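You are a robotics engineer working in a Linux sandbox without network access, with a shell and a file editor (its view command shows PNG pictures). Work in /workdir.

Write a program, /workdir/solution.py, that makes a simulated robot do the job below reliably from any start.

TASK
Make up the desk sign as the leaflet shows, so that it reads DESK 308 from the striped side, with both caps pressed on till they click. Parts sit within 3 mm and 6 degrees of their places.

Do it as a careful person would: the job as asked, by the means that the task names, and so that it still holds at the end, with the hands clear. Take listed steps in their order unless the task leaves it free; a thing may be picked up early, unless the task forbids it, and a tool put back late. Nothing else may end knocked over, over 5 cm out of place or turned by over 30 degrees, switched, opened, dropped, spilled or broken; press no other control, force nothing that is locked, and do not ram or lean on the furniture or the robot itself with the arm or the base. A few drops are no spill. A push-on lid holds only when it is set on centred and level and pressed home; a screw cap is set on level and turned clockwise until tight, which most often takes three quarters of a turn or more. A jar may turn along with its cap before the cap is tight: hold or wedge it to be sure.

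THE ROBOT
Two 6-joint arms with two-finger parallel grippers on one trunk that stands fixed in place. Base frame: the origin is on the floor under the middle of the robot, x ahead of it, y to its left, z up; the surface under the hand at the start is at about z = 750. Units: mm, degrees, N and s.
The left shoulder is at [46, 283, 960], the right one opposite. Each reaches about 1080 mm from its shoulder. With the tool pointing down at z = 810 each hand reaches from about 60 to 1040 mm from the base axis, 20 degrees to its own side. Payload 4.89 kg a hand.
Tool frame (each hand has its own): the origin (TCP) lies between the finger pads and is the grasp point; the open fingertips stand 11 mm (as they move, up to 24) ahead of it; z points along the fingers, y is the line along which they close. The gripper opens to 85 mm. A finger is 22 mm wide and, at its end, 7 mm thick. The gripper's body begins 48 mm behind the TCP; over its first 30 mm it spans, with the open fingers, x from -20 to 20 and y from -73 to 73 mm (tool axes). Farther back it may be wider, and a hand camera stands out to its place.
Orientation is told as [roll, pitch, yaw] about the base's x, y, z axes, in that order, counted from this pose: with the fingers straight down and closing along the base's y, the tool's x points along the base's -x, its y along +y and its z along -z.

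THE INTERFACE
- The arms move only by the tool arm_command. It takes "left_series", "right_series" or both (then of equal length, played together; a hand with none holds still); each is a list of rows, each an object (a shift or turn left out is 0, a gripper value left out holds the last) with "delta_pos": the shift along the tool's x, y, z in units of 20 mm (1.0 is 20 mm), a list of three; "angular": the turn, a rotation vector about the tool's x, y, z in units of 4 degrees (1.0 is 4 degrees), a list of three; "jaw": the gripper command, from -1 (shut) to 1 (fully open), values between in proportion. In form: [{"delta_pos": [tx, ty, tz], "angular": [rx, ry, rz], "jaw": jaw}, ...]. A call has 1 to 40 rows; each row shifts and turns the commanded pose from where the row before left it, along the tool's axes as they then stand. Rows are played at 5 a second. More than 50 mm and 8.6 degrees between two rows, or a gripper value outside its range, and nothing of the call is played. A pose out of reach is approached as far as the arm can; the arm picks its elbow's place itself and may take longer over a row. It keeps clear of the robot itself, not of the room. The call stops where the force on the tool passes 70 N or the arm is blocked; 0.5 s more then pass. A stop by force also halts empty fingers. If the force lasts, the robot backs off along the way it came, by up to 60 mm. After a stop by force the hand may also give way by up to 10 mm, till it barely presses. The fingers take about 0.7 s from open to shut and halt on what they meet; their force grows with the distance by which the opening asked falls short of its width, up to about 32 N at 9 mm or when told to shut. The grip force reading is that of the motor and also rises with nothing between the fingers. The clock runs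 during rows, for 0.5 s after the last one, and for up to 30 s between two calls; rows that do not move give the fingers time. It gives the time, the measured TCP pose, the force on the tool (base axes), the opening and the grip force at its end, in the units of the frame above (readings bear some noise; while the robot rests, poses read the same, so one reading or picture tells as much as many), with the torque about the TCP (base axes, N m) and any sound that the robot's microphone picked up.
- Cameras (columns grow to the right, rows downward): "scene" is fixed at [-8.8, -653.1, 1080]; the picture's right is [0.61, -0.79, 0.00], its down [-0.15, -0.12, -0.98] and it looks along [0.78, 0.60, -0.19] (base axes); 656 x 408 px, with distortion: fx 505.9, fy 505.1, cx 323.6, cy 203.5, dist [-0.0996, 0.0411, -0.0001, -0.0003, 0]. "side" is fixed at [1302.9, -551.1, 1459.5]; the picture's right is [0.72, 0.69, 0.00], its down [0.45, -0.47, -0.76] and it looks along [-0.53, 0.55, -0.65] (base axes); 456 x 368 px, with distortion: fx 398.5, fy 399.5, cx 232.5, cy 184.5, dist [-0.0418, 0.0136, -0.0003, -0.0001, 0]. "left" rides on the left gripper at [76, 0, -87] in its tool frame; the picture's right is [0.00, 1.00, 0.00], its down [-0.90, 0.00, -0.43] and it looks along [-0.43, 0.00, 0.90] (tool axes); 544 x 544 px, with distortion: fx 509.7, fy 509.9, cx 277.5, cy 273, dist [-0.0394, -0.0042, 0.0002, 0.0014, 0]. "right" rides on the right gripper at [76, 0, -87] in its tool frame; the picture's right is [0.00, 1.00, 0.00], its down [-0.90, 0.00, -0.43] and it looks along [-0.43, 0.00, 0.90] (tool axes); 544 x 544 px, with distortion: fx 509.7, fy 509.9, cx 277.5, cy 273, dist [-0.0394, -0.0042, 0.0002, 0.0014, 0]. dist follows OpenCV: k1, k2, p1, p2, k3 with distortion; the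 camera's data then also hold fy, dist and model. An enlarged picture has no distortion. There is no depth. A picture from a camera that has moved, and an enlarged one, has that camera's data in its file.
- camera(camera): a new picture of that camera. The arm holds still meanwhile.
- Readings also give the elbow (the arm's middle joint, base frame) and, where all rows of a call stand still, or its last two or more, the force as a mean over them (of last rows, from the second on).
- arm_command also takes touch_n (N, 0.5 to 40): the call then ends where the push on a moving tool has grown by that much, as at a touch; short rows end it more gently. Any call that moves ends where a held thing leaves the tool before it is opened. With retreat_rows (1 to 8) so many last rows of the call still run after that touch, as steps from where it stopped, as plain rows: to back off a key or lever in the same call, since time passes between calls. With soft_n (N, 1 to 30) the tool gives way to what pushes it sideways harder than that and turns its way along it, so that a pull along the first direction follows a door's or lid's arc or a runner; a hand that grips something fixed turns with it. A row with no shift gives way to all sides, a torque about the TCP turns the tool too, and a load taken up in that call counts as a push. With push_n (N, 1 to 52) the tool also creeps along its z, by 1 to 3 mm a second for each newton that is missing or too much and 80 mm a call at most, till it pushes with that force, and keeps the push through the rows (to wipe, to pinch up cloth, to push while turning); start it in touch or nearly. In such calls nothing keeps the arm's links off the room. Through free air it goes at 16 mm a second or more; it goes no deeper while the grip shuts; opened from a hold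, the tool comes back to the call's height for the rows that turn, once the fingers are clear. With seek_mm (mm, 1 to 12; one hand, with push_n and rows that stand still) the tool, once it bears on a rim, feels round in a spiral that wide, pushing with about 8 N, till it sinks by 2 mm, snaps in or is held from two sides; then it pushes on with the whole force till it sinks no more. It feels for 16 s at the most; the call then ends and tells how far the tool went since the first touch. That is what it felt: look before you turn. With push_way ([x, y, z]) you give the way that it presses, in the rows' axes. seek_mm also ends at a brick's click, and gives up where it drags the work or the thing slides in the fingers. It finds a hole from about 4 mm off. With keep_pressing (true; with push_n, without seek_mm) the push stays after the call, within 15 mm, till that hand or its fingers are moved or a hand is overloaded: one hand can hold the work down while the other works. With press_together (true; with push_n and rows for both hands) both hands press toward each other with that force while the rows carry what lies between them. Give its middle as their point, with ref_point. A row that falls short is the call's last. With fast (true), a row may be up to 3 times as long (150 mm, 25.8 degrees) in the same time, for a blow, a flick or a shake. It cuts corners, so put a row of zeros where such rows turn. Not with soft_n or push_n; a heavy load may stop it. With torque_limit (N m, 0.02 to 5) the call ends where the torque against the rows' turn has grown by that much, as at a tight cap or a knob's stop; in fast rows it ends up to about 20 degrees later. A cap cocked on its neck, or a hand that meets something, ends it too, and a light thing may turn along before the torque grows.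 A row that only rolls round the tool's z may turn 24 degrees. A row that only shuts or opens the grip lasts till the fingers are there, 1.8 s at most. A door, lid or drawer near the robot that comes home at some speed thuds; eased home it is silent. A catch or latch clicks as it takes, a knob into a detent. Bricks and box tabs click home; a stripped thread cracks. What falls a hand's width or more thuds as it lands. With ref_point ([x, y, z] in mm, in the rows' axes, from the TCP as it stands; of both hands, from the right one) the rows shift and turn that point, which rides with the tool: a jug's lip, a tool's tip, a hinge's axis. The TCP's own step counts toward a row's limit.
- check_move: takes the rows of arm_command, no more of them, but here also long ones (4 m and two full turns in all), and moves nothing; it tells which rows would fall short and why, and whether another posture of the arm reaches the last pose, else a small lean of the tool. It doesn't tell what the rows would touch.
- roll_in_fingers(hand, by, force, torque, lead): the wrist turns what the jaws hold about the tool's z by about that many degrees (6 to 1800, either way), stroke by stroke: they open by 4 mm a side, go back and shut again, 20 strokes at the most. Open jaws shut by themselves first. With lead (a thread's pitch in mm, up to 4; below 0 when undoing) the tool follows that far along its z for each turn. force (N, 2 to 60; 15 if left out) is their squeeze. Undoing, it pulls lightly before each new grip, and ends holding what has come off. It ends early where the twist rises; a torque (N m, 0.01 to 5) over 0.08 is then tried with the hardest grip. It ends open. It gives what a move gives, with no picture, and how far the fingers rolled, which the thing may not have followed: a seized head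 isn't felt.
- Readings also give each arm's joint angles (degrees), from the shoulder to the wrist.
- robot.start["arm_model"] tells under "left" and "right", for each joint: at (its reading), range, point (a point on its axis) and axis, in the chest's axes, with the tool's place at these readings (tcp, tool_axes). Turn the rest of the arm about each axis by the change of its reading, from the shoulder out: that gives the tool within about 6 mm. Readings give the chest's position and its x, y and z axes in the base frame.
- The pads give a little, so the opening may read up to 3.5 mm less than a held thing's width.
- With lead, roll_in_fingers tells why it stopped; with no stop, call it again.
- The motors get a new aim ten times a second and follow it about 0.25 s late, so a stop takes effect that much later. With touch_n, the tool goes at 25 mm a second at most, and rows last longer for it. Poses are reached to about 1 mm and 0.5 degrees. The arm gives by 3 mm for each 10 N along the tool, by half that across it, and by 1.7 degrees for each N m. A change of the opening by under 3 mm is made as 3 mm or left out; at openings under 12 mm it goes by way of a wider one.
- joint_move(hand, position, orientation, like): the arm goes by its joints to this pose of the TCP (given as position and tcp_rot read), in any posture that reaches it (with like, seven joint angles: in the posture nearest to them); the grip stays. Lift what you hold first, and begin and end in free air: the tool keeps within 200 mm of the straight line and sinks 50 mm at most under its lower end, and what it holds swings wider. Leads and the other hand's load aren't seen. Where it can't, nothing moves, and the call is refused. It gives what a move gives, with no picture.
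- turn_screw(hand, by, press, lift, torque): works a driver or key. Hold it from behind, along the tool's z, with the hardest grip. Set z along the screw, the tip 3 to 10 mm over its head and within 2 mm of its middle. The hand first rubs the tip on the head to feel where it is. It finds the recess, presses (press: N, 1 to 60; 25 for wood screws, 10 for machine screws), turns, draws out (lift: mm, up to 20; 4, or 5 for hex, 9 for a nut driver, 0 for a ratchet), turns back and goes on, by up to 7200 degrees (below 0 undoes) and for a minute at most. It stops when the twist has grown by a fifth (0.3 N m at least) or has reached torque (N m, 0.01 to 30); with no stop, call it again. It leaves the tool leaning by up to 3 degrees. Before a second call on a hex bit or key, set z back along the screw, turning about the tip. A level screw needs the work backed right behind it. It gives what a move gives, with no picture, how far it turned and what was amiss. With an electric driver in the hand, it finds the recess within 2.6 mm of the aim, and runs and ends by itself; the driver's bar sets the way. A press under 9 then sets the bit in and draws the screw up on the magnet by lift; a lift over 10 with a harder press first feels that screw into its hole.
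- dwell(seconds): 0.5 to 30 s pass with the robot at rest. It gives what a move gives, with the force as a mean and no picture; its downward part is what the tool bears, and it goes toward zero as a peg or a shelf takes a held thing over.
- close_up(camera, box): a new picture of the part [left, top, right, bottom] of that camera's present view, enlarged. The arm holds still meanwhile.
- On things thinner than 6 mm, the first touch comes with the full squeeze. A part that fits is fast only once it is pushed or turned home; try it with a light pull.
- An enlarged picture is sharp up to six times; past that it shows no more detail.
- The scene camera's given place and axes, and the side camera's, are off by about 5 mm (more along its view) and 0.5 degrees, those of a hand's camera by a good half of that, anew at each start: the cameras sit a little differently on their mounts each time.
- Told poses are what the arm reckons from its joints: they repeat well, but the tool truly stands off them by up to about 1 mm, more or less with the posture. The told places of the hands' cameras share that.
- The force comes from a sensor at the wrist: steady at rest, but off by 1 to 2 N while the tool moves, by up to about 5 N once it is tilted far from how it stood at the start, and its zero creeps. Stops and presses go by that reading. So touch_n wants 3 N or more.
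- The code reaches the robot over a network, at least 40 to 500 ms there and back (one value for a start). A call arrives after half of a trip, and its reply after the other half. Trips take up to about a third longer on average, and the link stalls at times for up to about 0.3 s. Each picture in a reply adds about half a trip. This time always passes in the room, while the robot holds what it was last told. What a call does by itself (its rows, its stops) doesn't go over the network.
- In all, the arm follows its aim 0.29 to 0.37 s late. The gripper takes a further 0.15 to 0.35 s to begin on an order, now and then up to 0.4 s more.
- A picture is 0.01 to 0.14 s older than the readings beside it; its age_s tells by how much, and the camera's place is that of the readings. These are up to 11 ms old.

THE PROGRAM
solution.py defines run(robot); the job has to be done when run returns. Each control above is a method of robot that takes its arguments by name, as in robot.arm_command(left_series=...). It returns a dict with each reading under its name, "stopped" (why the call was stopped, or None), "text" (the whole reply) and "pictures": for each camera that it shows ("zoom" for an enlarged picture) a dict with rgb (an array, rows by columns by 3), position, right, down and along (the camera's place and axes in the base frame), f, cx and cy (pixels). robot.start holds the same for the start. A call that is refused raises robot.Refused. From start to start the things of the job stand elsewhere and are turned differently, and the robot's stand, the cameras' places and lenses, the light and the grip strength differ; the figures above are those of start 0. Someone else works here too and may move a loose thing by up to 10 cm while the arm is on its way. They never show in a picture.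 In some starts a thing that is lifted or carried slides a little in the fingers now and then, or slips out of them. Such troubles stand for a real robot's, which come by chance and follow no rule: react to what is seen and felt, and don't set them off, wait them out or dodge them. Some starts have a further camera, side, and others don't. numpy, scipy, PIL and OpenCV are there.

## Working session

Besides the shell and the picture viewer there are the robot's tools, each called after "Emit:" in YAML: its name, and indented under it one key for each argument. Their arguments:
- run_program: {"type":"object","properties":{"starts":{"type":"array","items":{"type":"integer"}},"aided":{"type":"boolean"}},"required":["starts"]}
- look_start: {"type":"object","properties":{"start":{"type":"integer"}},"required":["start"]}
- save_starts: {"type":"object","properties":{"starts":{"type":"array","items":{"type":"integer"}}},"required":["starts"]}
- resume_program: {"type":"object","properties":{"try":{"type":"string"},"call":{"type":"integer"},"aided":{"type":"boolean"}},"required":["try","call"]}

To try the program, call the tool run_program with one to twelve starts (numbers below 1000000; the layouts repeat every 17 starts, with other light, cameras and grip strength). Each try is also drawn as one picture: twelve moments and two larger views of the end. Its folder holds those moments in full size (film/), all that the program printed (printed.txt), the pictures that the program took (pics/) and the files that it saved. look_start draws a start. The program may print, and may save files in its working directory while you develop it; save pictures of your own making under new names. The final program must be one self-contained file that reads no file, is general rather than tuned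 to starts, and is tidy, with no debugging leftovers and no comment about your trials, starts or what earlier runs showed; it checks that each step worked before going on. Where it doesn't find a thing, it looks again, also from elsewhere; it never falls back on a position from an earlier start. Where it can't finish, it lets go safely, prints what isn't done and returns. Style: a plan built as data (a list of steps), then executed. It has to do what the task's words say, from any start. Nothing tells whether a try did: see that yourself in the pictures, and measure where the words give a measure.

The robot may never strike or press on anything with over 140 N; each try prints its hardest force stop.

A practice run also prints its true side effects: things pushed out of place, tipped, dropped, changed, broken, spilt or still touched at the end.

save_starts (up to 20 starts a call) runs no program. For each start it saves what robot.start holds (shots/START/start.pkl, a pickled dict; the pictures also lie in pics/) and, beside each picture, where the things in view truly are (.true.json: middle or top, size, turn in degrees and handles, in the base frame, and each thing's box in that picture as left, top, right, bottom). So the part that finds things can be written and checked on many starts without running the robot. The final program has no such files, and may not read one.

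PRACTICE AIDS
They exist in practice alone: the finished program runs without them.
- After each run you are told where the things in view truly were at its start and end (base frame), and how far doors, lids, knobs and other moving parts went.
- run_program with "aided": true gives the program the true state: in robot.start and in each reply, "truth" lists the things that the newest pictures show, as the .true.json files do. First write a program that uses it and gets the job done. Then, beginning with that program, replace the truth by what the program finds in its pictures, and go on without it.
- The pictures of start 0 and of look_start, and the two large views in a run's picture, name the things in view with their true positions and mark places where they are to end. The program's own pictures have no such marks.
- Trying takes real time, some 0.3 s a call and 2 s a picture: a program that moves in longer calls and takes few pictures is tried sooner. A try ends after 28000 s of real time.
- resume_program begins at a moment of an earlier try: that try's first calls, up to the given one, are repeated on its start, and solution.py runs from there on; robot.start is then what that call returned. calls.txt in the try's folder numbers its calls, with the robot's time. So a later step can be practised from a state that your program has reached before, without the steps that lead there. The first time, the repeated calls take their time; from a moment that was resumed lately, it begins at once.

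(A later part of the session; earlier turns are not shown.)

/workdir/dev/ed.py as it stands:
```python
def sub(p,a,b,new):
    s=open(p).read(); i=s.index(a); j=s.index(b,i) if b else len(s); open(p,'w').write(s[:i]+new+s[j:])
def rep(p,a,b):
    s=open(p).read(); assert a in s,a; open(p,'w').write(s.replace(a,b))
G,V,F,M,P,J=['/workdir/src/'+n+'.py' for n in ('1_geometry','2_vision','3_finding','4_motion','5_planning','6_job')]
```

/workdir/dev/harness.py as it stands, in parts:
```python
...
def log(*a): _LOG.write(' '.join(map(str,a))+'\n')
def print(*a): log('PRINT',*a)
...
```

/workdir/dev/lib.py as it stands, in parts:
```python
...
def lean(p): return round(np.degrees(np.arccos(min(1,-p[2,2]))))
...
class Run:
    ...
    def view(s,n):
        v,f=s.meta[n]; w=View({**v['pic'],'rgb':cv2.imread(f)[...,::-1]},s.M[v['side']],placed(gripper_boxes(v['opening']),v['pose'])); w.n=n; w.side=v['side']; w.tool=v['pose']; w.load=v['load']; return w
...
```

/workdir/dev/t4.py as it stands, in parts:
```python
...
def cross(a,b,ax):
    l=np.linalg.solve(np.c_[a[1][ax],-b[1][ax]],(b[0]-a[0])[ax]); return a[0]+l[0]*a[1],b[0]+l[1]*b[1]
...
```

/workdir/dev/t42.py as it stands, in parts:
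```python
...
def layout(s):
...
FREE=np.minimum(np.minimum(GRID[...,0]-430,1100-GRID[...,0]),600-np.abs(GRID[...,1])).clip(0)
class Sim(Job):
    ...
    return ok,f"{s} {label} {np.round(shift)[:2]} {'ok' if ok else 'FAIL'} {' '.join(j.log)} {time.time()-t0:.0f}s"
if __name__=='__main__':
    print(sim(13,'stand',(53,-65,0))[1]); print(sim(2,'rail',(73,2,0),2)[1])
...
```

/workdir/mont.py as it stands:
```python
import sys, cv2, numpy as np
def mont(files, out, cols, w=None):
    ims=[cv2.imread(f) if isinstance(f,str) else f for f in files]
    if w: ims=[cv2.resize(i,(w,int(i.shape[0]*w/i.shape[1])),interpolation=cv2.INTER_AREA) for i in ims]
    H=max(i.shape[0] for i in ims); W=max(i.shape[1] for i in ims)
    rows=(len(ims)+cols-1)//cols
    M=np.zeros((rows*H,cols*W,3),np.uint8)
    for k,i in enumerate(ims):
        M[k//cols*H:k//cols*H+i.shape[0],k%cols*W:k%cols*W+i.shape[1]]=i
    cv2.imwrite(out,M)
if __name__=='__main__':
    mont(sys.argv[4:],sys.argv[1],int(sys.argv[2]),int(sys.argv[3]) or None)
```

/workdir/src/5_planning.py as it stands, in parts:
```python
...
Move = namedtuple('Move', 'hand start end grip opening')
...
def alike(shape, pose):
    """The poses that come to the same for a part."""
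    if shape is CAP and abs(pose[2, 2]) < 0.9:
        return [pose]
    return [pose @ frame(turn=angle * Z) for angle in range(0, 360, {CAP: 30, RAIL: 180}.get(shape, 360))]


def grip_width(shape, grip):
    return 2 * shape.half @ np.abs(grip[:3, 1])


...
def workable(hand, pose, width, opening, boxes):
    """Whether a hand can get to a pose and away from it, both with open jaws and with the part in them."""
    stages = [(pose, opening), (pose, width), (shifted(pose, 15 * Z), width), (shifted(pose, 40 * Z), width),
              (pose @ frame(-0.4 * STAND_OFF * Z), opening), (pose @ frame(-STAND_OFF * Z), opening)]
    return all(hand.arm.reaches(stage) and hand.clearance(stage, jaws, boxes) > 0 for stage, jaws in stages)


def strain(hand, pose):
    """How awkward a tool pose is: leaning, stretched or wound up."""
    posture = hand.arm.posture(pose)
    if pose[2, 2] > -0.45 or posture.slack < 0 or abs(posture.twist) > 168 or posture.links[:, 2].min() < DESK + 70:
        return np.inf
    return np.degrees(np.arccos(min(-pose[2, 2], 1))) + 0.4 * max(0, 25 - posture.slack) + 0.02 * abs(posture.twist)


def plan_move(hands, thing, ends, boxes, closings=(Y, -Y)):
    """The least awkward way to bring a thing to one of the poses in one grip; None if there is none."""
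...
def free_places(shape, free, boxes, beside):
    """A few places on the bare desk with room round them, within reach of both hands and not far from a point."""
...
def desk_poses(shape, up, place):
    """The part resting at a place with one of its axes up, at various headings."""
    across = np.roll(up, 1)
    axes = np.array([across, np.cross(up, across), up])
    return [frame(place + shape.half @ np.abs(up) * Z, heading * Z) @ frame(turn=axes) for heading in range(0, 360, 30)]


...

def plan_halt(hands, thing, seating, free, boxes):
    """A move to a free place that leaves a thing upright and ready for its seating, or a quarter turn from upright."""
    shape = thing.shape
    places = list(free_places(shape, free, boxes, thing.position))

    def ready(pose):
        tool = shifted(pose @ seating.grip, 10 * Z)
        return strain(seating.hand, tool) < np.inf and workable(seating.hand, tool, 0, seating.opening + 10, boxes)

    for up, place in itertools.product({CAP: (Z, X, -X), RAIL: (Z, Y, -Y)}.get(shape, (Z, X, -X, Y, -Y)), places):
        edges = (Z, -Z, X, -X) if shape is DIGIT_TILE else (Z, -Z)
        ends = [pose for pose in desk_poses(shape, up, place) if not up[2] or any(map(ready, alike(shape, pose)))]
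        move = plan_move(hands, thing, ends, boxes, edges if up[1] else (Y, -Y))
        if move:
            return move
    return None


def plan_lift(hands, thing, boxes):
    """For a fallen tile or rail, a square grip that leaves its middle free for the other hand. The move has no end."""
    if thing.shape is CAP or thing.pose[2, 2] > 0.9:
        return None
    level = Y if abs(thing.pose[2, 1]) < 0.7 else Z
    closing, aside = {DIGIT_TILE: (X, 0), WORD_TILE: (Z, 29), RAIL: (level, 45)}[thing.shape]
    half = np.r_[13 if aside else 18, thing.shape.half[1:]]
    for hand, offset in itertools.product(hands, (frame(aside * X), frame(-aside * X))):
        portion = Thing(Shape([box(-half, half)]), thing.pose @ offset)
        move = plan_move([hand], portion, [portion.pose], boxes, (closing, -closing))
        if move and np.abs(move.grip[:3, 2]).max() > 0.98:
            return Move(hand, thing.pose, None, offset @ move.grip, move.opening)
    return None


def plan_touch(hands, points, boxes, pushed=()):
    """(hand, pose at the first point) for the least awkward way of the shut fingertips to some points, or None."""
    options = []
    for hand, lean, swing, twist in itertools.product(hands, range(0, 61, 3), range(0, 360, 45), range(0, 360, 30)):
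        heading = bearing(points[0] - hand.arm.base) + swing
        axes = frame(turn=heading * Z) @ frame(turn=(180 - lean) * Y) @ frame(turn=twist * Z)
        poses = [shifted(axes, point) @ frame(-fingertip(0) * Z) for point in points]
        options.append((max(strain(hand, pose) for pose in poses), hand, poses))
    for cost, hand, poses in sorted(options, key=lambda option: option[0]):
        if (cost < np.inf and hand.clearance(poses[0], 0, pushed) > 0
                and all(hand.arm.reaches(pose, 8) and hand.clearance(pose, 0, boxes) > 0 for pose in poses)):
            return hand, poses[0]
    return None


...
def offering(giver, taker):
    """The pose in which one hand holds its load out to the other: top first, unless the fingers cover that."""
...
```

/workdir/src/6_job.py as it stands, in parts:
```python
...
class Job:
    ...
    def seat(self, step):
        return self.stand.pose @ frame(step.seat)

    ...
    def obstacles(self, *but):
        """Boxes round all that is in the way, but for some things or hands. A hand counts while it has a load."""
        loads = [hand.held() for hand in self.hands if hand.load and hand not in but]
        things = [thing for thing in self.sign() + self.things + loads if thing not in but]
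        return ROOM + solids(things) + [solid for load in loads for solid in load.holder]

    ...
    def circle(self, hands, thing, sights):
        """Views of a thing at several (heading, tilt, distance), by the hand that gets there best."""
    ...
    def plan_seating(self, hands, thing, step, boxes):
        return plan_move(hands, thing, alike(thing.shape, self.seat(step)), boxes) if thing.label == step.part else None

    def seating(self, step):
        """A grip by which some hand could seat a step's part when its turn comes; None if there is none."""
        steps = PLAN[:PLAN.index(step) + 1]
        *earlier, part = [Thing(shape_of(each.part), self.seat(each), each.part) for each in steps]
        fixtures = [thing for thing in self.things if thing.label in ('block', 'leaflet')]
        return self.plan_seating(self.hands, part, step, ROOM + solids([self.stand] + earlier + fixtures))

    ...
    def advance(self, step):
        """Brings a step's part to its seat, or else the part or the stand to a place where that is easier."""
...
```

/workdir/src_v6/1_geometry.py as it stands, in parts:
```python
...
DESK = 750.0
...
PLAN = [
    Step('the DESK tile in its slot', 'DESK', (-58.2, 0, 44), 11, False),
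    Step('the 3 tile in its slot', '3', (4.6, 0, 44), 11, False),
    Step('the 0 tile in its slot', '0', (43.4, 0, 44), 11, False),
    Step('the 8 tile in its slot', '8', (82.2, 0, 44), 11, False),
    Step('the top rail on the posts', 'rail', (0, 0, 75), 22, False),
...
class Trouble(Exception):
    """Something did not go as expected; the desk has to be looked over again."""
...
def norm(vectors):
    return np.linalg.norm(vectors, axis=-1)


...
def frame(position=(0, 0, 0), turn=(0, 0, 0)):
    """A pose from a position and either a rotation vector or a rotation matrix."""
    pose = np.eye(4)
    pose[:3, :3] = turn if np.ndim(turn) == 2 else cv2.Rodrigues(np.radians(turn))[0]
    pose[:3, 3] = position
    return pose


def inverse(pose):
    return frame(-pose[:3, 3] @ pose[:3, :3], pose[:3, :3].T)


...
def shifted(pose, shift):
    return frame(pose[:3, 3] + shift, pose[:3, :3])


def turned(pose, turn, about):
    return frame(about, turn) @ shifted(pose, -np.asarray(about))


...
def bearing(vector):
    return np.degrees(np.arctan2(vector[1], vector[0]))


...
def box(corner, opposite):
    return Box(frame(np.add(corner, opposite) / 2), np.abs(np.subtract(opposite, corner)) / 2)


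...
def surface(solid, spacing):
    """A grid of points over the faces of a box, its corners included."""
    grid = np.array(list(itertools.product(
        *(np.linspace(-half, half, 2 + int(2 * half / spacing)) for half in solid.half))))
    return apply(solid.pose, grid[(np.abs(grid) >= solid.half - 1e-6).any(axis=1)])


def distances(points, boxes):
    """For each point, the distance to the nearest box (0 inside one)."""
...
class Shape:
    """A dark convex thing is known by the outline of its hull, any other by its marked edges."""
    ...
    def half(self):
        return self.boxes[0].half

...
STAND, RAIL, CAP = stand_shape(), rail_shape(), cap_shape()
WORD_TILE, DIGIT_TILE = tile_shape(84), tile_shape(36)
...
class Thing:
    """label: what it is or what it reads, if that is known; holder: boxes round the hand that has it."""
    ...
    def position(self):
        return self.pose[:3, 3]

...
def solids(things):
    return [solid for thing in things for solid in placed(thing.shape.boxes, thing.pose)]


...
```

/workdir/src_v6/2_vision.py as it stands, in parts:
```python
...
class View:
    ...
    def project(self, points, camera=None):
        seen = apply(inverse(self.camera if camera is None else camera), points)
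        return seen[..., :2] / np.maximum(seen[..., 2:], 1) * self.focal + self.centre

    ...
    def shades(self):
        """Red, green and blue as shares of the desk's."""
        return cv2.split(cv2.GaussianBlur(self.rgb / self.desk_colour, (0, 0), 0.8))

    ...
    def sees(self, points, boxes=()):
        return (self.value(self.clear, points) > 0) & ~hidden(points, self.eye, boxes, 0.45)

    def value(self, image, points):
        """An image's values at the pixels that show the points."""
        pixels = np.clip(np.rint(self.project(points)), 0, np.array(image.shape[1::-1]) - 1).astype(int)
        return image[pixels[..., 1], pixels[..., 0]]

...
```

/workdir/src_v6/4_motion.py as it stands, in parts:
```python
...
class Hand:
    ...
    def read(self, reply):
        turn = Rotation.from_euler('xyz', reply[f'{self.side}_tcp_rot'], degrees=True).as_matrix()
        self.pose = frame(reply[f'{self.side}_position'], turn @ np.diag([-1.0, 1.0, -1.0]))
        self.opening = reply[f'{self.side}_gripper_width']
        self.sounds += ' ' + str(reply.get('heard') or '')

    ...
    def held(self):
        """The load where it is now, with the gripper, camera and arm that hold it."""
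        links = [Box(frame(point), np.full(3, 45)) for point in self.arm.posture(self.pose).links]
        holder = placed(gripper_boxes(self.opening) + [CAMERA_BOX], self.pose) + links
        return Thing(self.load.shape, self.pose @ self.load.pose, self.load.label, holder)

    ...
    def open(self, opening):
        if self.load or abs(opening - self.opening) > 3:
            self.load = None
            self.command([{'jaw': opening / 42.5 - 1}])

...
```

```bash
cd /workdir && f=runs/038_start136/log.txt; n=$(grep -n "NOTE DROP cap" $f | tail -1 | cut -d: -f1); tail -n +$n $f | grep -E "^(>>|<<) (examine|pick|set_down)|TRUE post|NOTE" | cut -c1-230 | head -60
```

```text
NOTE DROP cap [592. -76. 881.]
NOTE TROUBLE in insert dropped for test
>> examine <CAP cap [ 784.3 -145.8  757.8][0. 0. 0.]>
<< examine True <CAP cap [ 784.3 -145.8  757.8][ -0.  -0. 180.]> cpu 0.3
>> pick move(right grip [ 18.7   0.  -18.7][180.  45.   0.] to [802.  -34.  757.8][-150.  -90.    0.]) <CAP cap [ 784.3 -145.8  757.8][ -0.  -0. 180.]>
      TRUE post cap (784.0, -147.0, 758.0) 159.0 180
      TRUE post cap (732.0, 94.0, 840.0) -57.0 0
      TRUE post cap (784.0, -147.0, 787.0) 159.0 180
<< pick  cpu 0.2
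>> set_down right [802.  -34.  757.8][-150.  -90.    0.]
      TRUE post cap (802.0, -34.0, 797.0) -57.0 88
      TRUE post cap (732.0, 94.0, 840.0) -57.0 0
      TRUE post cap (802.0, -34.0, 762.0) -57.0 88
      TRUE post cap (802.0, -34.0, 758.0) -57.0 88
      TRUE post cap (732.0, 94.0, 840.0) -57.0 0
      TRUE post cap (803.0, -35.0, 758.0) -60.0 90
<< set_down  cpu 0.1
NOTE set_down
>> examine <CAP cap [802.2 -34.2 757.8][-150.  -90.    0.]>
<< examine True <CAP cap [802.3 -33.9 757.8][-149.9  -90.     0. ]> cpu 0.3
>> pick move(right grip [20.3  0.   0. ][-180.   90.    0.] to [802.  -34.  757.8][-150.  -90.    0.]) <CAP cap [802.3 -33.9 757.8][-149.9  -90.     0. ]>
      TRUE post cap (802.0, -34.0, 758.0) -59.0 90
      TRUE post cap (732.0, 94.0, 840.0) -57.0 0
      TRUE post cap (802.0, -34.0, 788.0) -59.0 90
<< pick  cpu 0.2
>> set_down right [802.  -34.  757.8][-150.  -90.    0.]
      TRUE post cap (802.0, -34.0, 798.0) -59.0 90
      TRUE post cap (732.0, 94.0, 840.0) -57.0 0
      TRUE post cap (802.0, -34.0, 762.0) -59.0 90
      TRUE post cap (802.0, -34.0, 758.0) -59.0 90
      TRUE post cap (732.0, 94.0, 840.0) -57.0 0
<< set_down  cpu 0.0
NOTE set_down
>> examine <CAP cap [801.9 -33.5 757.8][-150.  -90.    0.]>
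<< examine True <CAP cap [801.4 -32.9 757.8][ 30.6 -90.  180. ]> cpu 0.3
>> pick move(right grip [20.3  0.   0. ][-180.   90.    0.] to [802.  -34.  757.8][-150.  -90.    0.]) <CAP cap [801.4 -32.9 757.8][ 30.6 -90.  180. ]>
      TRUE post cap (802.0, -33.0, 758.0) -59.0 90
      TRUE post cap (802.0, -33.0, 788.0) -59.0 90
<< pick  cpu 0.2
>> set_down right [802.  -34.  757.8][-150.  -90.    0.]
      TRUE post cap (732.0, 94.0, 840.0) -57.0 0
      TRUE post cap (802.0, -34.0, 798.0) -59.0 90
      TRUE post cap (802.0, -34.0, 762.0) -59.0 90
      TRUE post cap (732.0, 94.0, 840.0) -57.0 0
      TRUE post cap (802.0, -34.0, 758.0) -59.0 90
      TRUE post cap (802.0, -34.0, 758.0) -60.0 90
      TRUE post cap (732.0, 94.0, 840.0) -57.0 0
<< set_down  cpu 0.0
NOTE set_down
>> examine <CAP cap [802.1 -33.8 757.8][-150.  -90.    0.]>
<< examine True <CAP cap [802.1 -32.7 757.8][ 30.3 -90.  180. ]> cpu 0.3
>> pick move(right grip [20.3  0.   0. ][-180.   90.    0.] to [802.  -34.  757.8][-150.  -90.    0.]) <CAP cap [802.1 -32.7 757.8][ 30.3 -90.  180. ]>
      TRUE post cap (802.0, -33.0, 758.0) -59.0 90
      TRUE post cap (802.0, -33.0, 788.0) -59.0 90
<< pick  cpu 0.2
>> set_down right [802.  -34.  757.8][-150.  -90.    0.]
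      TRUE post cap (732.0, 94.0, 840.0) -57.0 0
      TRUE post cap (802.0, -34.0, 799.0) -60.0 90
      TRUE post cap (802.0, -34.0, 762.0) -60.0 90
      TRUE post cap (732.0, 94.0, 840.0) -57.0 0
```

```bash
cd /workdir && f=runs/038_start142/log.txt; n=$(grep -n "NOTE DROP 0" $f | tail -1 | cut -d: -f1); tail -n +$n $f | grep -E "^(>> (pick|set_down)|<< examine)|TRUE number zero|NOTE" | cut -c1-230 | head -36
```

```text
NOTE DROP 0 [628.  75. 896.]
NOTE TROUBLE in insert dropped for test
<< examine True <DIGIT 0 [616.7  92.7 794.1][-61.5  64.1 179.7]> cpu 6.6
<< examine True <DIGIT 0 [616.8  92.6 793.9][ -60.6   64.1 -179.6]> cpu 0.4
<< examine True <DIGIT 0 [616.8  92.7 794.1][-61.8  63.8 179.2]> cpu 0.3
>> pick move(right grip [-12.6   0.   -3.4][ 0. 75.  0.] to [850.  -2. 768.][30. 90.  0.]) <DIGIT 0 [616.8  92.7 794.1][-61.8  63.8 179.2]>
      TRUE number zero tile (616.0, 93.0, 794.0) -62.0 116
      TRUE number zero tile (617.0, 93.0, 824.0) -62.0 116
>> set_down right [850.  -2. 768.][30. 90.  0.]
      TRUE number zero tile (850.0, -2.0, 808.0) 32.0 89
      TRUE number zero tile (850.0, -2.0, 772.0) 32.0 89
      TRUE number zero tile (850.0, -2.0, 768.0) 32.0 89
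      TRUE number zero tile (850.0, -2.0, 768.0) -60.0 90
NOTE set_down
<< examine True <DIGIT 0 [850.2  -2.3 768. ][29.7 90.   0. ]> cpu 0.2
>> pick move(right grip [-12.9   0.   -0. ][ 0. 90.  0.] to [850.  -2. 768.][30. 90.  0.]) <DIGIT 0 [850.2  -2.3 768. ][29.7 90.   0. ]>
      TRUE number zero tile (850.0, -2.0, 768.0) -58.0 90
      TRUE number zero tile (850.0, -2.0, 798.0) -63.0 90
>> set_down right [850.  -2. 768.][30. 90.  0.]
      TRUE number zero tile (849.0, -3.0, 808.0) -52.0 90
      TRUE number zero tile (849.0, -3.0, 772.0) 93.0 90
      TRUE number zero tile (849.0, -3.0, 768.0) 108.0 90
      TRUE number zero tile (849.0, -3.0, 768.0) -60.0 90
NOTE set_down
<< examine True <DIGIT 0 [849.5  -2.5 768. ][30.2 90.   0. ]> cpu 0.2
>> pick move(right grip [-12.9   0.   -0. ][ 0. 90.  0.] to [850.  -2. 768.][30. 90.  0.]) <DIGIT 0 [849.5  -2.5 768. ][30.2 90.   0. ]>
      TRUE number zero tile (849.0, -3.0, 768.0) -66.0 90
      TRUE number zero tile (849.0, -3.0, 798.0) -115.0 90
>> set_down right [850.  -2. 768.][30. 90.  0.]
      TRUE number zero tile (849.0, -3.0, 807.0) 130.0 90
      TRUE number zero tile (849.0, -3.0, 771.0) 144.0 90
      TRUE number zero tile (849.0, -3.0, 768.0) 143.0 90
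      TRUE number zero tile (849.0, -3.0, 768.0) 124.0 90
NOTE set_down
<< examine True <DIGIT 0 [850.   -2.9 768. ][30.1 90.   0. ]> cpu 0.2
>> pick move(right grip [-12.9   0.   -0. ][ 0. 90.  0.] to [850.  -2. 768.][30. 90.  0.]) <DIGIT 0 [850.   -2.9 768. ][30.1 90.   0. ]>
```

```bash
cd /workdir && f=runs/038_start138/log.txt; n=$(grep -n "NOTE DROP DESK" $f | tail -1 | cut -d: -f1); tail -n +$n $f | grep -E "^(>> (pick|set_down|drag)|<< examine)|TRUE word|NOTE" | cut -c1-230 | head -30; m=$(grep -n "^>> drag" $f | sed -n 3p | cut -d: -f1); sed -n "$m,$((m+14))p" $f | cut -c1-200
```

```text
NOTE DROP DESK [ 912. -317.  843.]
NOTE TROUBLE in insert dropped for test
      TRUE word tile (963.0, -310.0, 752.0) -75.0 90
<< examine True <WORD DESK [ 962.8 -309.7  752.5][-75.  -0. -90.]> cpu 7.1
<< examine True <WORD DESK [ 962.7 -309.5  752.5][-74.9   0.  -90. ]> cpu 0.2
<< examine True <WORD DESK [ 962.9 -309.6  752.5][-74.9   0.  -90. ]> cpu 0.2
>> drag <WORD DESK [ 962.9 -309.6  752.5][-74.9   0.  -90. ]> 
      TRUE word tile (1005.0, -267.0, 752.0) -75.0 90
NOTE drag
<< examine True <WORD DESK [1005.  -266.9  752.5][-75.  -0. -90.]> cpu 6.3
<< examine True <WORD DESK [1005.2 -266.8  752.5][-74.9   0.  -90. ]> cpu 0.2
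<< examine True <WORD DESK [1005.2 -266.9  752.5][-75.   0. -90.]> cpu 0.2
>> drag <WORD DESK [1005.2 -266.9  752.5][-75.   0. -90.]> 
      TRUE word tile (1006.0, -233.0, 752.0) -75.0 90
NOTE drag
<< examine True <WORD DESK [1005.4 -233.2  752.5][-75.  -0. -90.]> cpu 6.0
<< examine True <WORD DESK [1005.5 -233.   752.5][-75.   0. -90.]> cpu 0.3
<< examine True <WORD DESK [1005.5 -232.9  752.5][-75.  -0. -90.]> cpu 0.2
>> drag <WORD DESK [1005.5 -232.9  752.5][-75.  -0. -90.]> 
      TRUE word tile (996.0, -223.0, 752.0) -75.0 90
NOTE drag
<< examine True <WORD DESK [ 995.5 -223.3  752.5][-75.  -0. -90.]> cpu 6.6
<< examine True <WORD DESK [ 995.6 -223.3  752.5][-74.8   0.  -90. ]> cpu 0.3
<< examine True <WORD DESK [ 995.7 -223.4  752.5][-74.9   0.  -90. ]> cpu 0.2
>> drag <WORD DESK [ 995.7 -223.4  752.5][-74.9   0.  -90. ]> 
      TRUE word tile (1006.0, -213.0, 752.0) -75.0 90
NOTE drag
<< examine True <WORD DESK [1005.7 -213.1  752.5][-75.  -0. -90.]> cpu 6.0
<< examine True <WORD DESK [1005.9 -212.9  752.5][-74.9   0.  -90. ]> cpu 0.2
<< examine True <WORD DESK [1006.  -213.   752.5][-74.9   0.  -90. ]> cpu 0.2
>> drag <WORD DESK [1005.5 -232.9  752.5][-75.  -0. -90.]> 
    #257 t593.8 r n7   [999.5, -234.2, 879.8] [0.0, -15.0, 11.3] F [0.4, 0.2, 0.4] w 85.0 0.1  
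    #258 t595.6 r n1  -1 [999.4, -234.1, 879.7] [0.0, -15.0, 11.3] F [0.5, 0.2, 0.3] w 0.0 22.7  
    #259 t598.4 r n10   [999.7, -234.2, 796.3] [0.0, -15.0, 11.3] F [0.6, 0.7, 0.1] w 0.0 22.4  
    #260 t601.3 r n15 {'touch_n': 4}  [999.7, -234.4, 780.6] [0.0, -15.0, 11.3] F [0.6, 0.4, 1.1] w 0.0 17.2 stopped in row 11 (right hand): the force on the tool changed by as mu 
    #261 t604.5 r n12 {'push_n': 4}  [989.9, -224.3, 780.6] [-0.1, -15.1, 11.3] F [1.9, 0.0, 3.9] w 0.0 18.4  
      TRUE word tile (996.0, -223.0, 752.0) -75.0 90
    #262 t606.1 r n4   [989.6, -224.2, 808.6] [0.0, -15.0, 11.3] F [0.4, 1.1, 0.0] w 0.0 22.4  
<< drag  cpu 0.0
NOTE drag
<< advance  cpu 11.3
>> unload
<< unload  cpu 0.0
>> survey
    #263 t611.9 r n25   [329.3, -481.3, 1128.5] [0.1, 0.0, 0.1] F [0.5, 1.4, 0.0] w 0.0 22.6  
```

```bash
cd /workdir/dev && cat > t53.py <<'E'
from t42 import *
import lib
from collections import Counter
from multiprocessing import Pool
class Sim2(Sim):
    def find(s,step): return s.part
    def carry(s,move,thing,step):
        if move.end is None:
            giver=move.hand; taker=[h for h in s.hands if h is not giver][0]; sh=thing.shape
            s.things.remove(thing)
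            giver.load=Thing(sh,inverse(move.grip),step.part); giver.opening=grip_width(sh,move.grip)
            giver.pose=giver.aim=offering(giver,taker); held=giver.held(); boxes=s.obstacles(giver)
            move=s.plan_seating([taker],held,step,boxes) or plan_halt([taker],held,s.seating(step),s.free,boxes)
            giver.load=None; s.things.append(thing); s.log.append('HO')
            if not move: raise Trouble('no handover')
        Sim.carry(s,move,thing,step)
    def drag(s,thing,sl):
        if hasattr(sl,'motions') or np.shape(sl.stroke)==(4,4):
            raise NotImplementedError
        Sim.drag(s,thing,sl)
        if getattr(sl,'turn',0) and lean(sl.pose)<=20: thing.pose=turned(thing.pose,sl.turn*Z,thing.position)
def case(seed):
    rng=np.random.default_rng(seed); s=seed%17; k=seed//17%7; step=PLAN[k]
    j=Sim2(r); th=layout(s); j.free=FREE; j.log=[]
    j.stand=[t for t in th if t.label=='stand'][0]; j.things=[t for t in th if t is not j.stand]
    for p in PLAN[:k]: j.things.remove(Sim.find(j,p)); j.seated.append(p)
    t=j.part=Sim.find(j,step); sh=t.shape; boxes=j.obstacles(t)[3:]; a,b=t.position.copy(),j.seat(step)[:3,3]
    u=np.clip(rng.uniform(-0.3,1.3),0,1); head=bearing((t.pose if u<0.5 else j.seat(step))[:3,0])
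    for n in range(1000):
        ups,pr={CAP:((Z,X,-Z),(.3,.4,.3)),RAIL:((Z,Y,-Y,-Z),(.4,.25,.25,.1))}.get(sh,((Y,-Y,X,-X,Z,-Z),(.38,.38,.07,.07,.07,.03)))
        up=ups[rng.choice(len(ups),p=pr)]
        p=a+u*(b-a)+rng.normal(0,{CAP:70,RAIL:30}.get(sh,40)+n/10,3); p[2]=DESK+sh.half@np.abs(up)
        tilt=frame(turn=180*X) if up[2]<0 else frame(turn=90*np.cross(up,Z))
        t.pose=frame(p,(head+rng.normal(0,25 if u in(0,1) and sh is not CAP else 200))*Z)@tilt
        if distances(surface(solids([t])[0],5),boxes).min()>0.3 and p[0]>470: break
    p0=t.pose.copy(); t0=time.time()
    try:
        for _ in range(10):
            if step not in j.seated: j.advance(step); j.surveys+=j.stale
    except Trouble as e: j.log.append(str(e))
    ok=step in j.seated
    return ok,step.part,len(j.log),f"{seed} L{s} {step.part} {p0[:2,3].round()} h{bearing(p0[:3,0]):.0f} up{up.astype(int)} d{min(norm((p0[:3,3]-h.arm.base)[:2]) for h in j.hands):.0f} {' '.join(j.log)[:150]} {time.time()-t0:.0f}s"
if __name__=='__main__':
    seeds=eval(sys.argv[1])
    with Pool(2) as P: out=P.map(case,seeds,1)
    print(Counter((o[1],o[0]) for o in out),'moves',np.mean([o[2] for o in out if o[0]]))
    for o in out:
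        if not o[0] or len(sys.argv)>2: print(o[0],o[3])
    print([s for s,o in zip(seeds,out) if not o[0]])
E
time timeout 570 python t53.py "range(357)"
```

```text
real	9m30.010s
user	0m0.566s
sys	0m0.095s
```

```bash
cd /workdir/dev && pkill -f t53.py; python - <<'E'
s=open('t53.py').read()
s=s.replace("""    with Pool(2) as P: out=P.map(case,seeds,1)
""","""    out=[]
    with Pool(2) as P:
        for o in P.imap(case,seeds,1):
            out.append(o)
            if not o[0] or len(sys.argv)>2: print(o[0],o[3],flush=True)
""").replace("""    for o in out:
        if not o[0] or len(sys.argv)>2: print(o[0],o[3])
""","")
open('t53.py','w').write(s)
E
export OMP_NUM_THREADS=1 OPENBLAS_NUM_THREADS=1; time timeout 570 python t53.py "range(238)"
```

```text
False 4 L4 DESK [977.  -4.] h110 up[ 0 -1  0] d1007 [DESK TOP l45 x-0 [ 55. -23.]] [DESK TOP l45 x-0 [ 55. -23.]] [DESK TOP l45 x-0 [ 55. -23.]] [DESK TOP l45 x-0 [ 55. -23.]] [DESK TOP l45 x-0 [ 55. -2 82s
False 5 L5 DESK [819. -14.] h-169 up[-1  0  0] d861 HO no handover 64s
False 7 L7 DESK [ 909. -170.] h-6 up[-1  0  0] d885 HO no handover 39s
False 13 L13 DESK [810. -93.] h99 up[-1  0  0] d819 HO no handover 53s
False 14 L14 DESK [806.  43.] h48 up[1 0 0] d836 HO no handover 68s
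False 63 L12 8 [730. 183.] h35 up[ 0  0 -1] d711 HO no handover 29s
False 66 L15 8 [ 743. -173.] h-162 up[ 0  0 -1] d727 HO no handover 25s
False 93 L8 cap [983. 104.] h74 up[1 0 0] d975 [cap TOP l18 x16 [-42.  42.]] [cap TOP l9 x16 [ 11. -11.]] [cap TOP l9 x16 [-14.   6.]] [cap TOP l9 x16 [14. -6.]] [cap TOP l9 x16 [-14.   6.]] [cap T 92s
False 101 L16 cap [702. -42.] h-109 up[ 0  0 -1] d745 r45LAY r0LAY r0LAY r0LAY r0LAY r0LAY r0LAY r0LAY r0LAY r0LAY 18s
False 102 L0 cap [ 887. -192.] h161 up[1 0 0] d858 r0LAY r0LAY r0LAY r0LAY r0LAY r0LAY r0LAY r0LAY r0LAY r0LAY 17s
real	9m30.011s
user	0m0.304s
sys	0m0.086s
```

```bash
cd /workdir/dev && pkill -f t53.py; export OMP_NUM_THREADS=1 OPENBLAS_NUM_THREADS=1; cat > t54.py <<'E'
from t53 import *
import cProfile,pstats
pr=cProfile.Profile(); pr.enable()
for s in (1,20,63,70,90): print(case(s))
pr.disable(); pstats.Stats(pr).sort_stats('cumtime').print_stats(22)
E
python t54.py | cut -c1-170
```

```text
(True, 'DESK', 1, '1 L1 DESK [ 704. -373.] h21 up[0 0 1] d646 r0 1s')
(True, '3', 2, '20 L3 3 [ 782. -405.] h170 up[ 0 -1  0] d722 HO l15 1s')
(False, '8', 2, '63 L12 8 [730. 183.] h35 up[ 0  0 -1] d711 HO no handover 26s')
(True, 'rail', 1, '70 L2 rail [916. -75.] h41 up[0 0 1] d923 r5 1s')
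(True, 'cap', 1, '90 L5 cap [873. -79.] h72 up[1 0 0] d882 r60 2s')
         22217169 function calls (22204076 primitive calls) in 31.988 seconds

   Ordered by: cumulative time
   List reduced from 340 to 22 due to restriction <22>

   ncalls  tottime  percall  cumtime  percall filename:lineno(function)
        5    0.002    0.000   32.005    6.401 /workdir/dev/t53.py:22(case)
        5    0.000    0.000   31.955    6.391 /workdir/src/6_job.py:432(advance)
       54    0.215    0.004   31.546    0.584 /workdir/src/5_planning.py:68(plan_move)
        5    0.000    0.000   25.332    5.066 /workdir/dev/t53.py:7(carry)
        1    0.001    0.001   25.079   25.079 /workdir/src/5_planning.py:116(plan_halt)
   140073    7.998    0.000   17.848    0.000 /workdir/src/1_geometry.py:113(distances)
     1950    1.880    0.001   16.482    0.008 /workdir/src/5_planning.py:32(place_pads)
   455194    0.269    0.000   10.463    0.000 /workdir/src/1_geometry.py:55(norm)
    57946    1.040    0.000    9.074    0.000 /workdir/src/4_motion.py:34(posture)
   674875    8.213    0.000    8.213    0.000 {method 'reduce' of 'numpy.ufunc' objects}
    38880    0.217    0.000    7.738    0.000 /workdir/src/5_planning.py:76(<genexpr>)
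    47572    0.144    0.000    7.530    0.000 /workdir/src/5_planning.py:60(strain)
       30    0.003    0.000    6.641    0.221 /workdir/src/6_job.py:415(plan_seating)
     1739    0.020    0.000    6.627    0.004 /workdir/src/5_planning.py:53(workable)
     1744    0.003    0.000    6.521    0.004 {built-in method builtins.all}
     6715    0.010    0.000    6.520    0.001 /workdir/src/5_planning.py:57(<genexpr>)
     4964    0.055    0.000    5.593    0.001 /workdir/src/4_motion.py:175(clearance)
       23    0.000    0.000    5.364    0.233 /workdir/src/6_job.py:418(seating)
    57946    0.423    0.000    3.267    0.000 /workdir/src/4_motion.py:26(wrist_axes)
```

```bash
cd /workdir/dev && cat > e61.py <<'E'
from ed import *
sub(P,"def plan_halt(","def plan_touch(",'''def plan_halt(hands, thing, seating, free, boxes):
    """A move to a free place that leaves a thing upright, or a quarter turn from it, and ready for the next grip."""
    shape = thing.shape
    places = list(free_places(shape, free, boxes, thing.position))

    def open_to(tool):
        tool = shifted(tool, 10 * Z)
        return strain(seating.hand, tool) < np.inf and workable(seating.hand, tool, 0, seating.opening + 10, boxes)

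    def ready(pose, up):
        if up[0]:
            return any(open_to(pose @ frame(turn=50 * up[0] * Y) @ frame(25 * Z, 180 * axis)) for axis in (X, Y))
        return up[1] or any(open_to(each @ seating.grip) for each in alike(shape, pose))

    for up, place in itertools.product({CAP: (Z, X, -X), RAIL: (Z, Y, -Y)}.get(shape, (Z, X, -X, Y, -Y)), places):
        edges = (Z, -Z, X, -X) if shape is DIGIT_TILE else (Z, -Z)
        ends = [pose for pose in desk_poses(shape, up, place) if ready(pose, up)]
        move = plan_move(hands, thing, ends, boxes, edges if up[1] else (Y, -Y))
        if move:
            return move
    return None


def plan_lift(hands, thing, boxes):
    """For a fallen tile or rail, a square grip that leaves its middle free for the other hand. The move has no end."""
    if thing.shape is CAP or thing.pose[2, 2] > 0.9:
        return None
    face = Z if thing.shape is RAIL and abs(thing.pose[2, 1]) < 0.7 else Y
    closing, aside = {DIGIT_TILE: (X, 0), WORD_TILE: (Z, 29), RAIL: (Y + Z - face, 45)}[thing.shape]
    half = np.r_[13 if aside else 18, thing.shape.half[1:]]
    for hand, offset in itertools.product(hands, (frame(aside * X), frame(-aside * X))):
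        portion = Thing(Shape([box(-half, half)]), thing.pose @ offset)
        move = plan_move([hand], portion, [portion.pose], boxes, (closing, -closing))
        if move and abs(face @ move.grip[:3, 2]) > 0.98:
            return Move(hand, thing.pose, None, offset @ move.grip, move.opening)
    return None


''')
E
python e61.py; grep -n "def plan_touch" -B4 -A2 ../src/5_planning.py; export OMP_NUM_THREADS=1 OPENBLAS_NUM_THREADS=1; time timeout 500 python t53.py "[5,7,13,14,63,66,101,102]" v; nohup python t53.py "range(100,700)" > mc1.txt 2>&1 &
```

```text
150-            return Move(hand, thing.pose, None, offset @ move.grip, move.opening)
151-    return None
152-
153-
154:def plan_touch(hands, points, boxes, pushed=()):
155-    """(hand, pose at the first point) for the least awkward way of the shut fingertips to some points, or None."""
156-    options = []
True 5 L5 DESK [819. -14.] h-169 up[-1  0  0] d861 r45H r0 2s
True 7 L7 DESK [ 909. -170.] h-6 up[-1  0  0] d885 l40LAY r45H r10 4s
True 13 L13 DESK [810. -93.] h99 up[-1  0  0] d819 r45H r0 3s
True 14 L14 DESK [806.  43.] h48 up[1 0 0] d836 r45H r0 2s
True 63 L12 8 [730. 183.] h35 up[ 0  0 -1] d711 l45LAY r45H l0 4s
True 66 L15 8 [ 743. -173.] h-162 up[ 0  0 -1] d727 r45LAY r45H r0 3s
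True 101 L16 cap [702. -42.] h-109 up[ 0  0 -1] d745 r45LAY l45 3s
True 102 L0 cap [ 887. -192.] h161 up[1 0 0] d858 r0LAY l45 2s
Counter({('DESK', True): 4, ('8', True): 2, ('cap', True): 2}) moves 2.375
[]
real	0m12.698s
user	0m23.705s
sys	0m0.366s
```

```bash
cd /workdir && f=runs/038_start138/log.txt; n=$(grep -n "NOTE DROP cap" $f | tail -1 | cut -d: -f1); tail -n +$n $f | grep -E "^(>> (pick|set_down|drag)|<< examine)|TRUE post|NOTE|thing <( spot|CAP)" | cut -c1-170 | head -36; grep -h "TRUE desk sign" $f | head -2
```

```text
NOTE DROP cap [1089. -197.  870.]
NOTE TROUBLE in insert dropped for test
<< examine False <  [1240.   -63.9  756.3][0. 0. 0.]> cpu 0.1
<< examine False <  [783.8 171.2 769.6][0. 0. 0.]> cpu 5.2
<< examine False <  [1203.2  -62.8  761.5][0. 0. 0.]> cpu 4.4
<< examine False <  [ 734.3 -110.7  785.1][0. 0. 0.]> cpu 6.3
<< examine False <  [ 903.8 -316.2  775.5][0. 0. 0.]> cpu 5.3
<< examine True <WORD DESK [ 996.6 -224.5  752.5][-75.   0. -90.]> cpu 5.9
<< examine True <WORD DESK [ 996.5 -224.3  752.5][-75.  -0. -90.]> cpu 0.2
<< examine False <  [1135.4 -349.   755.9][0. 0. 0.]> cpu 5.7
<< examine False <  [811.6 253.4 764.2][0. 0. 0.]> cpu 5.0
<< examine False <  [ 735.4 -105.4  787.7][0. 0. 0.]> cpu 6.7
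<< examine False <  [830.  137.6 776.5][0. 0. 0.]> cpu 6.3
<< examine False <  [791.1 143.1 767.1][0. 0. 0.]> cpu 6.3
<< examine False <  [ 908.9 -317.1  774. ][0. 0. 0.]> cpu 5.6
<< examine False <  [825.2 234.  778.4][0. 0. 0.]> cpu 4.8
NOTE TROUBLE in advance the cap was not found
<< examine False <  [ 880.4 -211.6  763.4][0. 0. 0.]> cpu 4.5
<< examine False <  [1239.2 -540.5  759.1][0. 0. 0.]> cpu 1.3
<< examine False <  [842.9 284.7 775.9][0. 0. 0.]> cpu 5.3
<< examine False <  [ 901.6 -309.2  775.6][0. 0. 0.]> cpu 5.4
<< examine True <DIGIT  [796.5 -35.1 801.4][-134.5  -90.     0. ]> cpu 6.0
<< examine False <DIGIT  [796.5 -35.1 801.4][-134.5  -90.     0. ]> cpu 5.6
<< examine False <  [1144.3  -71.4  758.7][0. 0. 0.]> cpu 5.8
<< examine True <WORD DESK [ 996.7 -224.3  752.5][-74.9   0.  -90. ]> cpu 6.1
<< examine True <WORD DESK [ 996.4 -224.5  752.5][-74.9   0.  -90. ]> cpu 0.2
<< examine False <  [804.3 144.1 762.7][0. 0. 0.]> cpu 6.1
<< examine False <  [ 794.9 -162.3  805.8][0. 0. 0.]> cpu 6.1
<< examine False <  [ 909.1 -316.   774.7][0. 0. 0.]> cpu 5.7
<< examine False <  [ 876.1 -294.2  759.1][0. 0. 0.]> cpu 5.4
NOTE TROUBLE in advance the cap was not found
<< examine False <  [1235.2  -63.3  759.9][0. 0. 0.]> cpu 0.1
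<< examine False <  [816.4 180.4 775.5][0. 0. 0.]> cpu 5.9
<< examine False <  [ 904.6 -315.9  775.6][0. 0. 0.]> cpu 5.5
<< examine True <WORD DESK [ 996.6 -224.3  752.5][-75.  -0. -90.]> cpu 6.2
<< examine True <WORD DESK [ 996.6 -224.4  752.5][-74.9   0.  -90. ]> cpu 0.2
      TRUE desk sign leaflet (1152.0, 247.0, 883.0) -90.0 0
```

```bash
cd /workdir && for s in 140 141; do f=runs/038_start$s/log.txt; n=$(grep -n "not seen clearly" $f | head -1 | cut -d: -f1); head -n $n $f | grep -E "fit|TRUE sign|NOTE" | cut -c1-170; done; f=runs/038_start142/log.txt; n=$(grep -n "NOTE DROP cap" $f | head -1 | cut -d: -f1); tail -n +$n $f | grep -E "^(>> (pick|set_down|drag)|<< examine True)|TRUE post|NOTE" | cut -c1-190 | uniq | head -40
```

```text
      TRUE sign stand (891.0, 24.0, 795.0) 110.0 0
   fit0 STAND [3, 5, 7, 9] [897.   21.3 750. ][110.3   0.    0. ] d [2.3 2.3 0. ] [0.  0.  0.3] sup 0.47 0.37 n 2688
   fit1 STAND [3, 5, 7, 9] [1048.3 -369.9  750. ][90.1  0.   0. ] d [2.1 1.7 0. ] [0.  0.  0.1] sup 0.23 0.10 n 2160
   fit2 STAND [3, 5, 7, 9] [854.9 236.2 750. ][93.4  0.   0. ] d [ 2.1 -1.   0. ] [ 0.   0.  -0.6] sup 0.24 0.24 n 2862
   fit3 STAND [3, 5, 7, 9] [683.6  20.9 750. ][70.  0.  0.] d [ 2.1 -3.1  0. ] [ 0.  0. -0.] sup 0.21 0.15 n 2590
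   fit4 STAND [3, 5, 7, 9] [1048.1 -321.8  750. ][90.  0.  0.] d [0.2 1.9 0. ] [0. 0. 0.] sup 0.22 0.08 n 2363
      TRUE sign stand (861.0, 79.0, 795.0) 111.0 0
      TRUE sign stand (860.0, 81.0, 795.0) 111.0 0
      TRUE sign stand (858.0, 83.0, 795.0) 111.0 0
   fit5 STAND [32] [894.7  23.1 748.1][110.2   0.    0. ] d [ 2.5  1.6 -1.9] [ 0.   0.  -0.2] sup 0.90 0.84 n 469
   fit6 STAND [34] [894.8  26.5 748. ][110.2   0.    0. ] d [ 5.6  0.3 -2. ] [ 0.   0.  -0.1] sup 0.87 0.84 n 493
   fit7 STAND [36] [891.8  28.2 747.2][110.1   0.    0. ] d [ 8.3  2.6 -2.8] [ 0.   0.  -0.3] sup 0.92 0.83 n 485
   fit8 STAND [38] [897.1  -0.8 738.9][111.   0.   0.] d [-20.7   7.6 -11.1] [0.  0.  0.6] sup 0.33 0.12 n 458
   fit9 STAND [40] [882.6  13.  743.8][111.   0.   0.] d [-2.7 16.4 -6.2] [0.  0.  0.6] sup 0.45 0.14 n 464
   fit10 STAND [42] [874.9  35.1 744.7][111.   0.   0.] d [20.6 16.  -5.3] [0.  0.  0.7] sup 0.44 0.12 n 512
NOTE TROUBLE in survey the stand was not seen clearly
      TRUE sign stand (846.0, 34.0, 795.0) -1.0 0
   fit0 STAND [3, 5, 7, 9] [844.5  36.1 750. ][-1.  0.  0.] d [0.5 0.1 0. ] [ 0.  0. -1.] sup 0.66 0.52 n 3084
   fit1 STAND [3, 5, 7, 9] [1050.1 -371.   750. ][90.3  0.   0. ] d [3.  1.9 0. ] [0.  0.  0.3] sup 0.24 0.11 n 2168
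   fit2 STAND [3, 5, 7, 9] [1049.7 -132.9  750. ][90.  0.  0.] d [5.1 2.3 0. ] [0. 0. 0.] sup 0.21 0.11 n 2598
   fit3 STAND [3, 5, 7, 9] [914.5   7.5 750. ][-177.5    0.     0. ] d [-4.3  4.7  0. ] [0.  0.  0.5] sup 0.19 0.13 n 2965
   fit4 STAND [3, 5, 7, 9] [1049.9 -326.9  750. ][90.4  0.   0. ] d [-0.9  2.1  0. ] [0.  0.  0.4] sup 0.23 0.08 n 2340
   fit5 STAND [32] [848.1  34.1 748.1][-1.  0.  0.] d [ 3.6 -1.9 -1.9] [0. 0. 0.] sup 0.94 0.91 n 440
   fit6 STAND [34] [847.9  35.  747.4][-1.  0.  0.] d [ 3.4 -1.  -2.6] [0. 0. 0.] sup 0.92 0.84 n 497
   fit7 STAND [36] [845.8  36.1 747.1][-1.  0.  0.] d [ 1.2  0.1 -2.9] [0. 0. 0.] sup 0.90 0.89 n 496
   fit8 STAND [38] [844.7  35.8 747.3][-0.9  0.   0. ] d [ 0.2 -0.2 -2.7] [0.  0.  0.1] sup 0.83 0.77 n 464
   fit9 STAND [40] [844.1  33.5 747.2][-1.1  0.   0. ] d [-0.4 -2.6 -2.8] [ 0.  0. -0.] sup 0.94 0.91 n 479
   fit10 STAND [42] [845.5  32.4 746.8][-1.  0.  0.] d [ 1.  -3.6 -3.2] [0. 0. 0.] sup 0.95 0.94 n 502
      TRUE sign stand (806.0, 74.0, 795.0) -1.0 0
      TRUE sign stand (804.0, 76.0, 795.0) -1.0 0
      TRUE sign stand (786.0, 94.0, 795.0) -1.0 0
   fit11 STAND [45] [851.6  31.  757.2][-1.4  0.   0. ] d [ 5.9 -2.8  7.3] [ 0.   0.  -0.3] sup 0.89 0.77 n 497
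   fit12 STAND [47] [851.9  40.4 754.1][-1.4  0.   0. ] d [6.  6.6 4.1] [ 0.   0.  -0.2] sup 0.88 0.81 n 443
   fit13 STAND [49] [847.2  40.2 756.3][-1.3  0.   0. ] d [1.3 6.3 6.4] [ 0.   0.  -0.1] sup 0.91 0.84 n 489
   fit14 STAND [51] [825.9  41.2 766.7][-3.  0.  0.] d [-19.9   6.8  16.7] [ 0.   0.  -1.8] sup 0.14 0.07 n 455
   fit15 STAND [53] [851.1  51.8 759.3][-1.9  0.   0. ] d [ 5.  18.   9.3] [ 0.   0.  -0.7] sup 0.11 0.04 n 502
   fit16 STAND [55] [858.1  48.4 748.2][-3.6  0.   0. ] d [12.1 14.7 -1.8] [ 0.   0.  -2.5] sup 0.16 0.06 n 501
NOTE TROUBLE in survey the stand was not seen clearly
NOTE DROP cap [ 682. -124.  881.]
NOTE TROUBLE in insert dropped for test
<< examine True <CAP cap [ 687.1 -337.5  757.8][-0. -0.  0.]> cpu 0.3
>> pick move(right grip [-0.   0.  18.2][180.   0. 180.] to [706.3 -63.1 839.8][29.8  0.   0. ]) <CAP cap [ 687.1 -337.5  757.8][-0. -0.  0.]>
      TRUE post cap (690.0, -386.0, 758.0) 83.0 0
      TRUE post cap (719.0, -85.0, 758.0) -66.0 89
      TRUE post cap (692.0, -413.0, 758.0) 84.0 0
NOTE TROUBLE in grasp the cap did not come between the fingers
<< examine True <CAP cap [720.3 -84.6 757.8][ 0.4 -0.  -0. ]> cpu 0.4
>> drag <CAP cap [720.3 -84.6 757.8][ 0.4 -0.  -0. ]> 
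      TRUE post cap (720.0, -85.0, 758.0) -67.0 89
      TRUE post cap (722.0, -86.0, 758.0) 128.0 89
      TRUE post cap (692.0, -413.0, 758.0) 84.0 0
NOTE drag
<< examine True <CAP cap [ 692.5 -413.6  757.8][-0.  0. -0.]> cpu 0.3
>> pick move(right grip [-0.   0.  18.2][180.   0. 180.] to [706.2 -63.  839.8][29.8  0.   0. ]) <CAP cap [ 692.5 -413.6  757.8][-0.  0. -0.]>
      TRUE post cap (692.0, -414.0, 758.0) 84.0 0
      TRUE post cap (722.0, -86.0, 758.0) 128.0 89
      TRUE post cap (692.0, -414.0, 788.0) 84.0 0
      TRUE post cap (667.0, 7.0, 862.0) 109.0 0
      TRUE post cap (722.0, -86.0, 758.0) 128.0 89
      TRUE post cap (705.0, -63.0, 863.0) 109.0 0
      TRUE post cap (705.0, -63.0, 851.0) 109.0 0
      TRUE post cap (722.0, -86.0, 758.0) 128.0 89
      TRUE post cap (705.0, -63.0, 841.0) 109.0 0
<< examine True <CAP cap [705.8 -63.  841.8][119.9  -0.   -0. ]> cpu 0.3
>> pick move(left grip [-0.   0.  18.2][180.   0. 180.] to [706.2 -63.  839.8][-30.2   0.    0. ]) <CAP cap [705.8 -63.  841.8][119.9  -0.   -0. ]>
      TRUE post cap (705.0, -63.0, 841.0) 110.0 1
      TRUE post cap (722.0, -86.0, 758.0) 128.0 89
      TRUE post cap (705.0, -63.0, 871.0) 110.0 1
      TRUE post cap (746.0, 6.0, 863.0) 110.0 1
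      TRUE post cap (722.0, -86.0, 758.0) 128.0 89
      TRUE post cap (705.0, -64.0, 862.0) 110.0 1
      TRUE post cap (706.0, -64.0, 850.0) 110.0 1
      TRUE post cap (722.0, -86.0, 758.0) 128.0 89
      TRUE post cap (706.0, -64.0, 847.0) 110.0 1
      TRUE post cap (706.0, -63.0, 841.0) 110.0 1
      TRUE post cap (722.0, -86.0, 758.0) 128.0 89
      TRUE post cap (706.0, -63.0, 841.0) 110.0 0
      TRUE post cap (706.0, -63.0, 840.0) 110.0 0
```

```bash
cd /workdir/dev && cat > t55.py <<'E'
from lib import *
r=Run('038_start138')
gs=sorted(set(tuple(f[2]) for f in r.d['fits'] if len(f[2])>=12))
g=gs[-9]; vs=[r.view(n) for n in g]
p=np.array([1109,-270,758.]); ims=[]
for v in vs:
    px=v.project(p)
    if (px>0).all() and (px<len(v.rgb)).all():
        im=np.ascontiguousarray(v.rgb[...,::-1]); cv2.circle(im,tuple(int(c) for c in px),22,(0,0,255),1); ims.append(im); print(v.n,v.side,px,v.value(v.shades[0],p[None]),v.sees(p[None]))
mont(ims,'/workdir/pics/m1.png',min(3,len(ims)),500)
E
python t55.py; f=../runs/038_start142/log.txt; n=$(grep -n "examine True <CAP cap \[705.8 -63.  841.8" $f | head -1 | cut -d: -f1); sed -n "$((n-28)),$((n-8))p" $f | cut -c1-170 | grep -v "#"
```

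```text
1706 right [118.26 438.6 ] [0.33] [False]
1708 right [364.72 438.89] [0.22] [ True]
1710 right [343.43 285.39] [0.18] [ True]
1712 right [344.52 526.55] [0.2] [ True]
1716 right [158.78 524.76] [0.22] [ True]
1718 right [155.17 288.17] [0.2] [ True]
      TRUE post cap (705.0, -63.0, 841.0) 109.0 0
<< lower  cpu 0.0
<< insert  cpu 0.3
>> inspect the left cap pressed on 
   fit638 BLOCK [965, 967] [651.5  32.4 750. ][119.8   0.    0. ] d [-0.4 -0.4  0. ] [0. 0. 0.] sup 0.67 0.65 n 730
   fit639 CAP [965, 967] [705.6 -63.3 842.8][119.9   0.   -0.4] d [0.1 0.7 3. ] [-0.4  0.   0. ] sup 1.00 0.97 n 106
<< inspect True cpu 0.2
<< advance  cpu 1.8
>> advance the left cap pressed on
>> examine <CAP cap [705.6 -63.3 842.8][119.9   0.   -0.4]>
```

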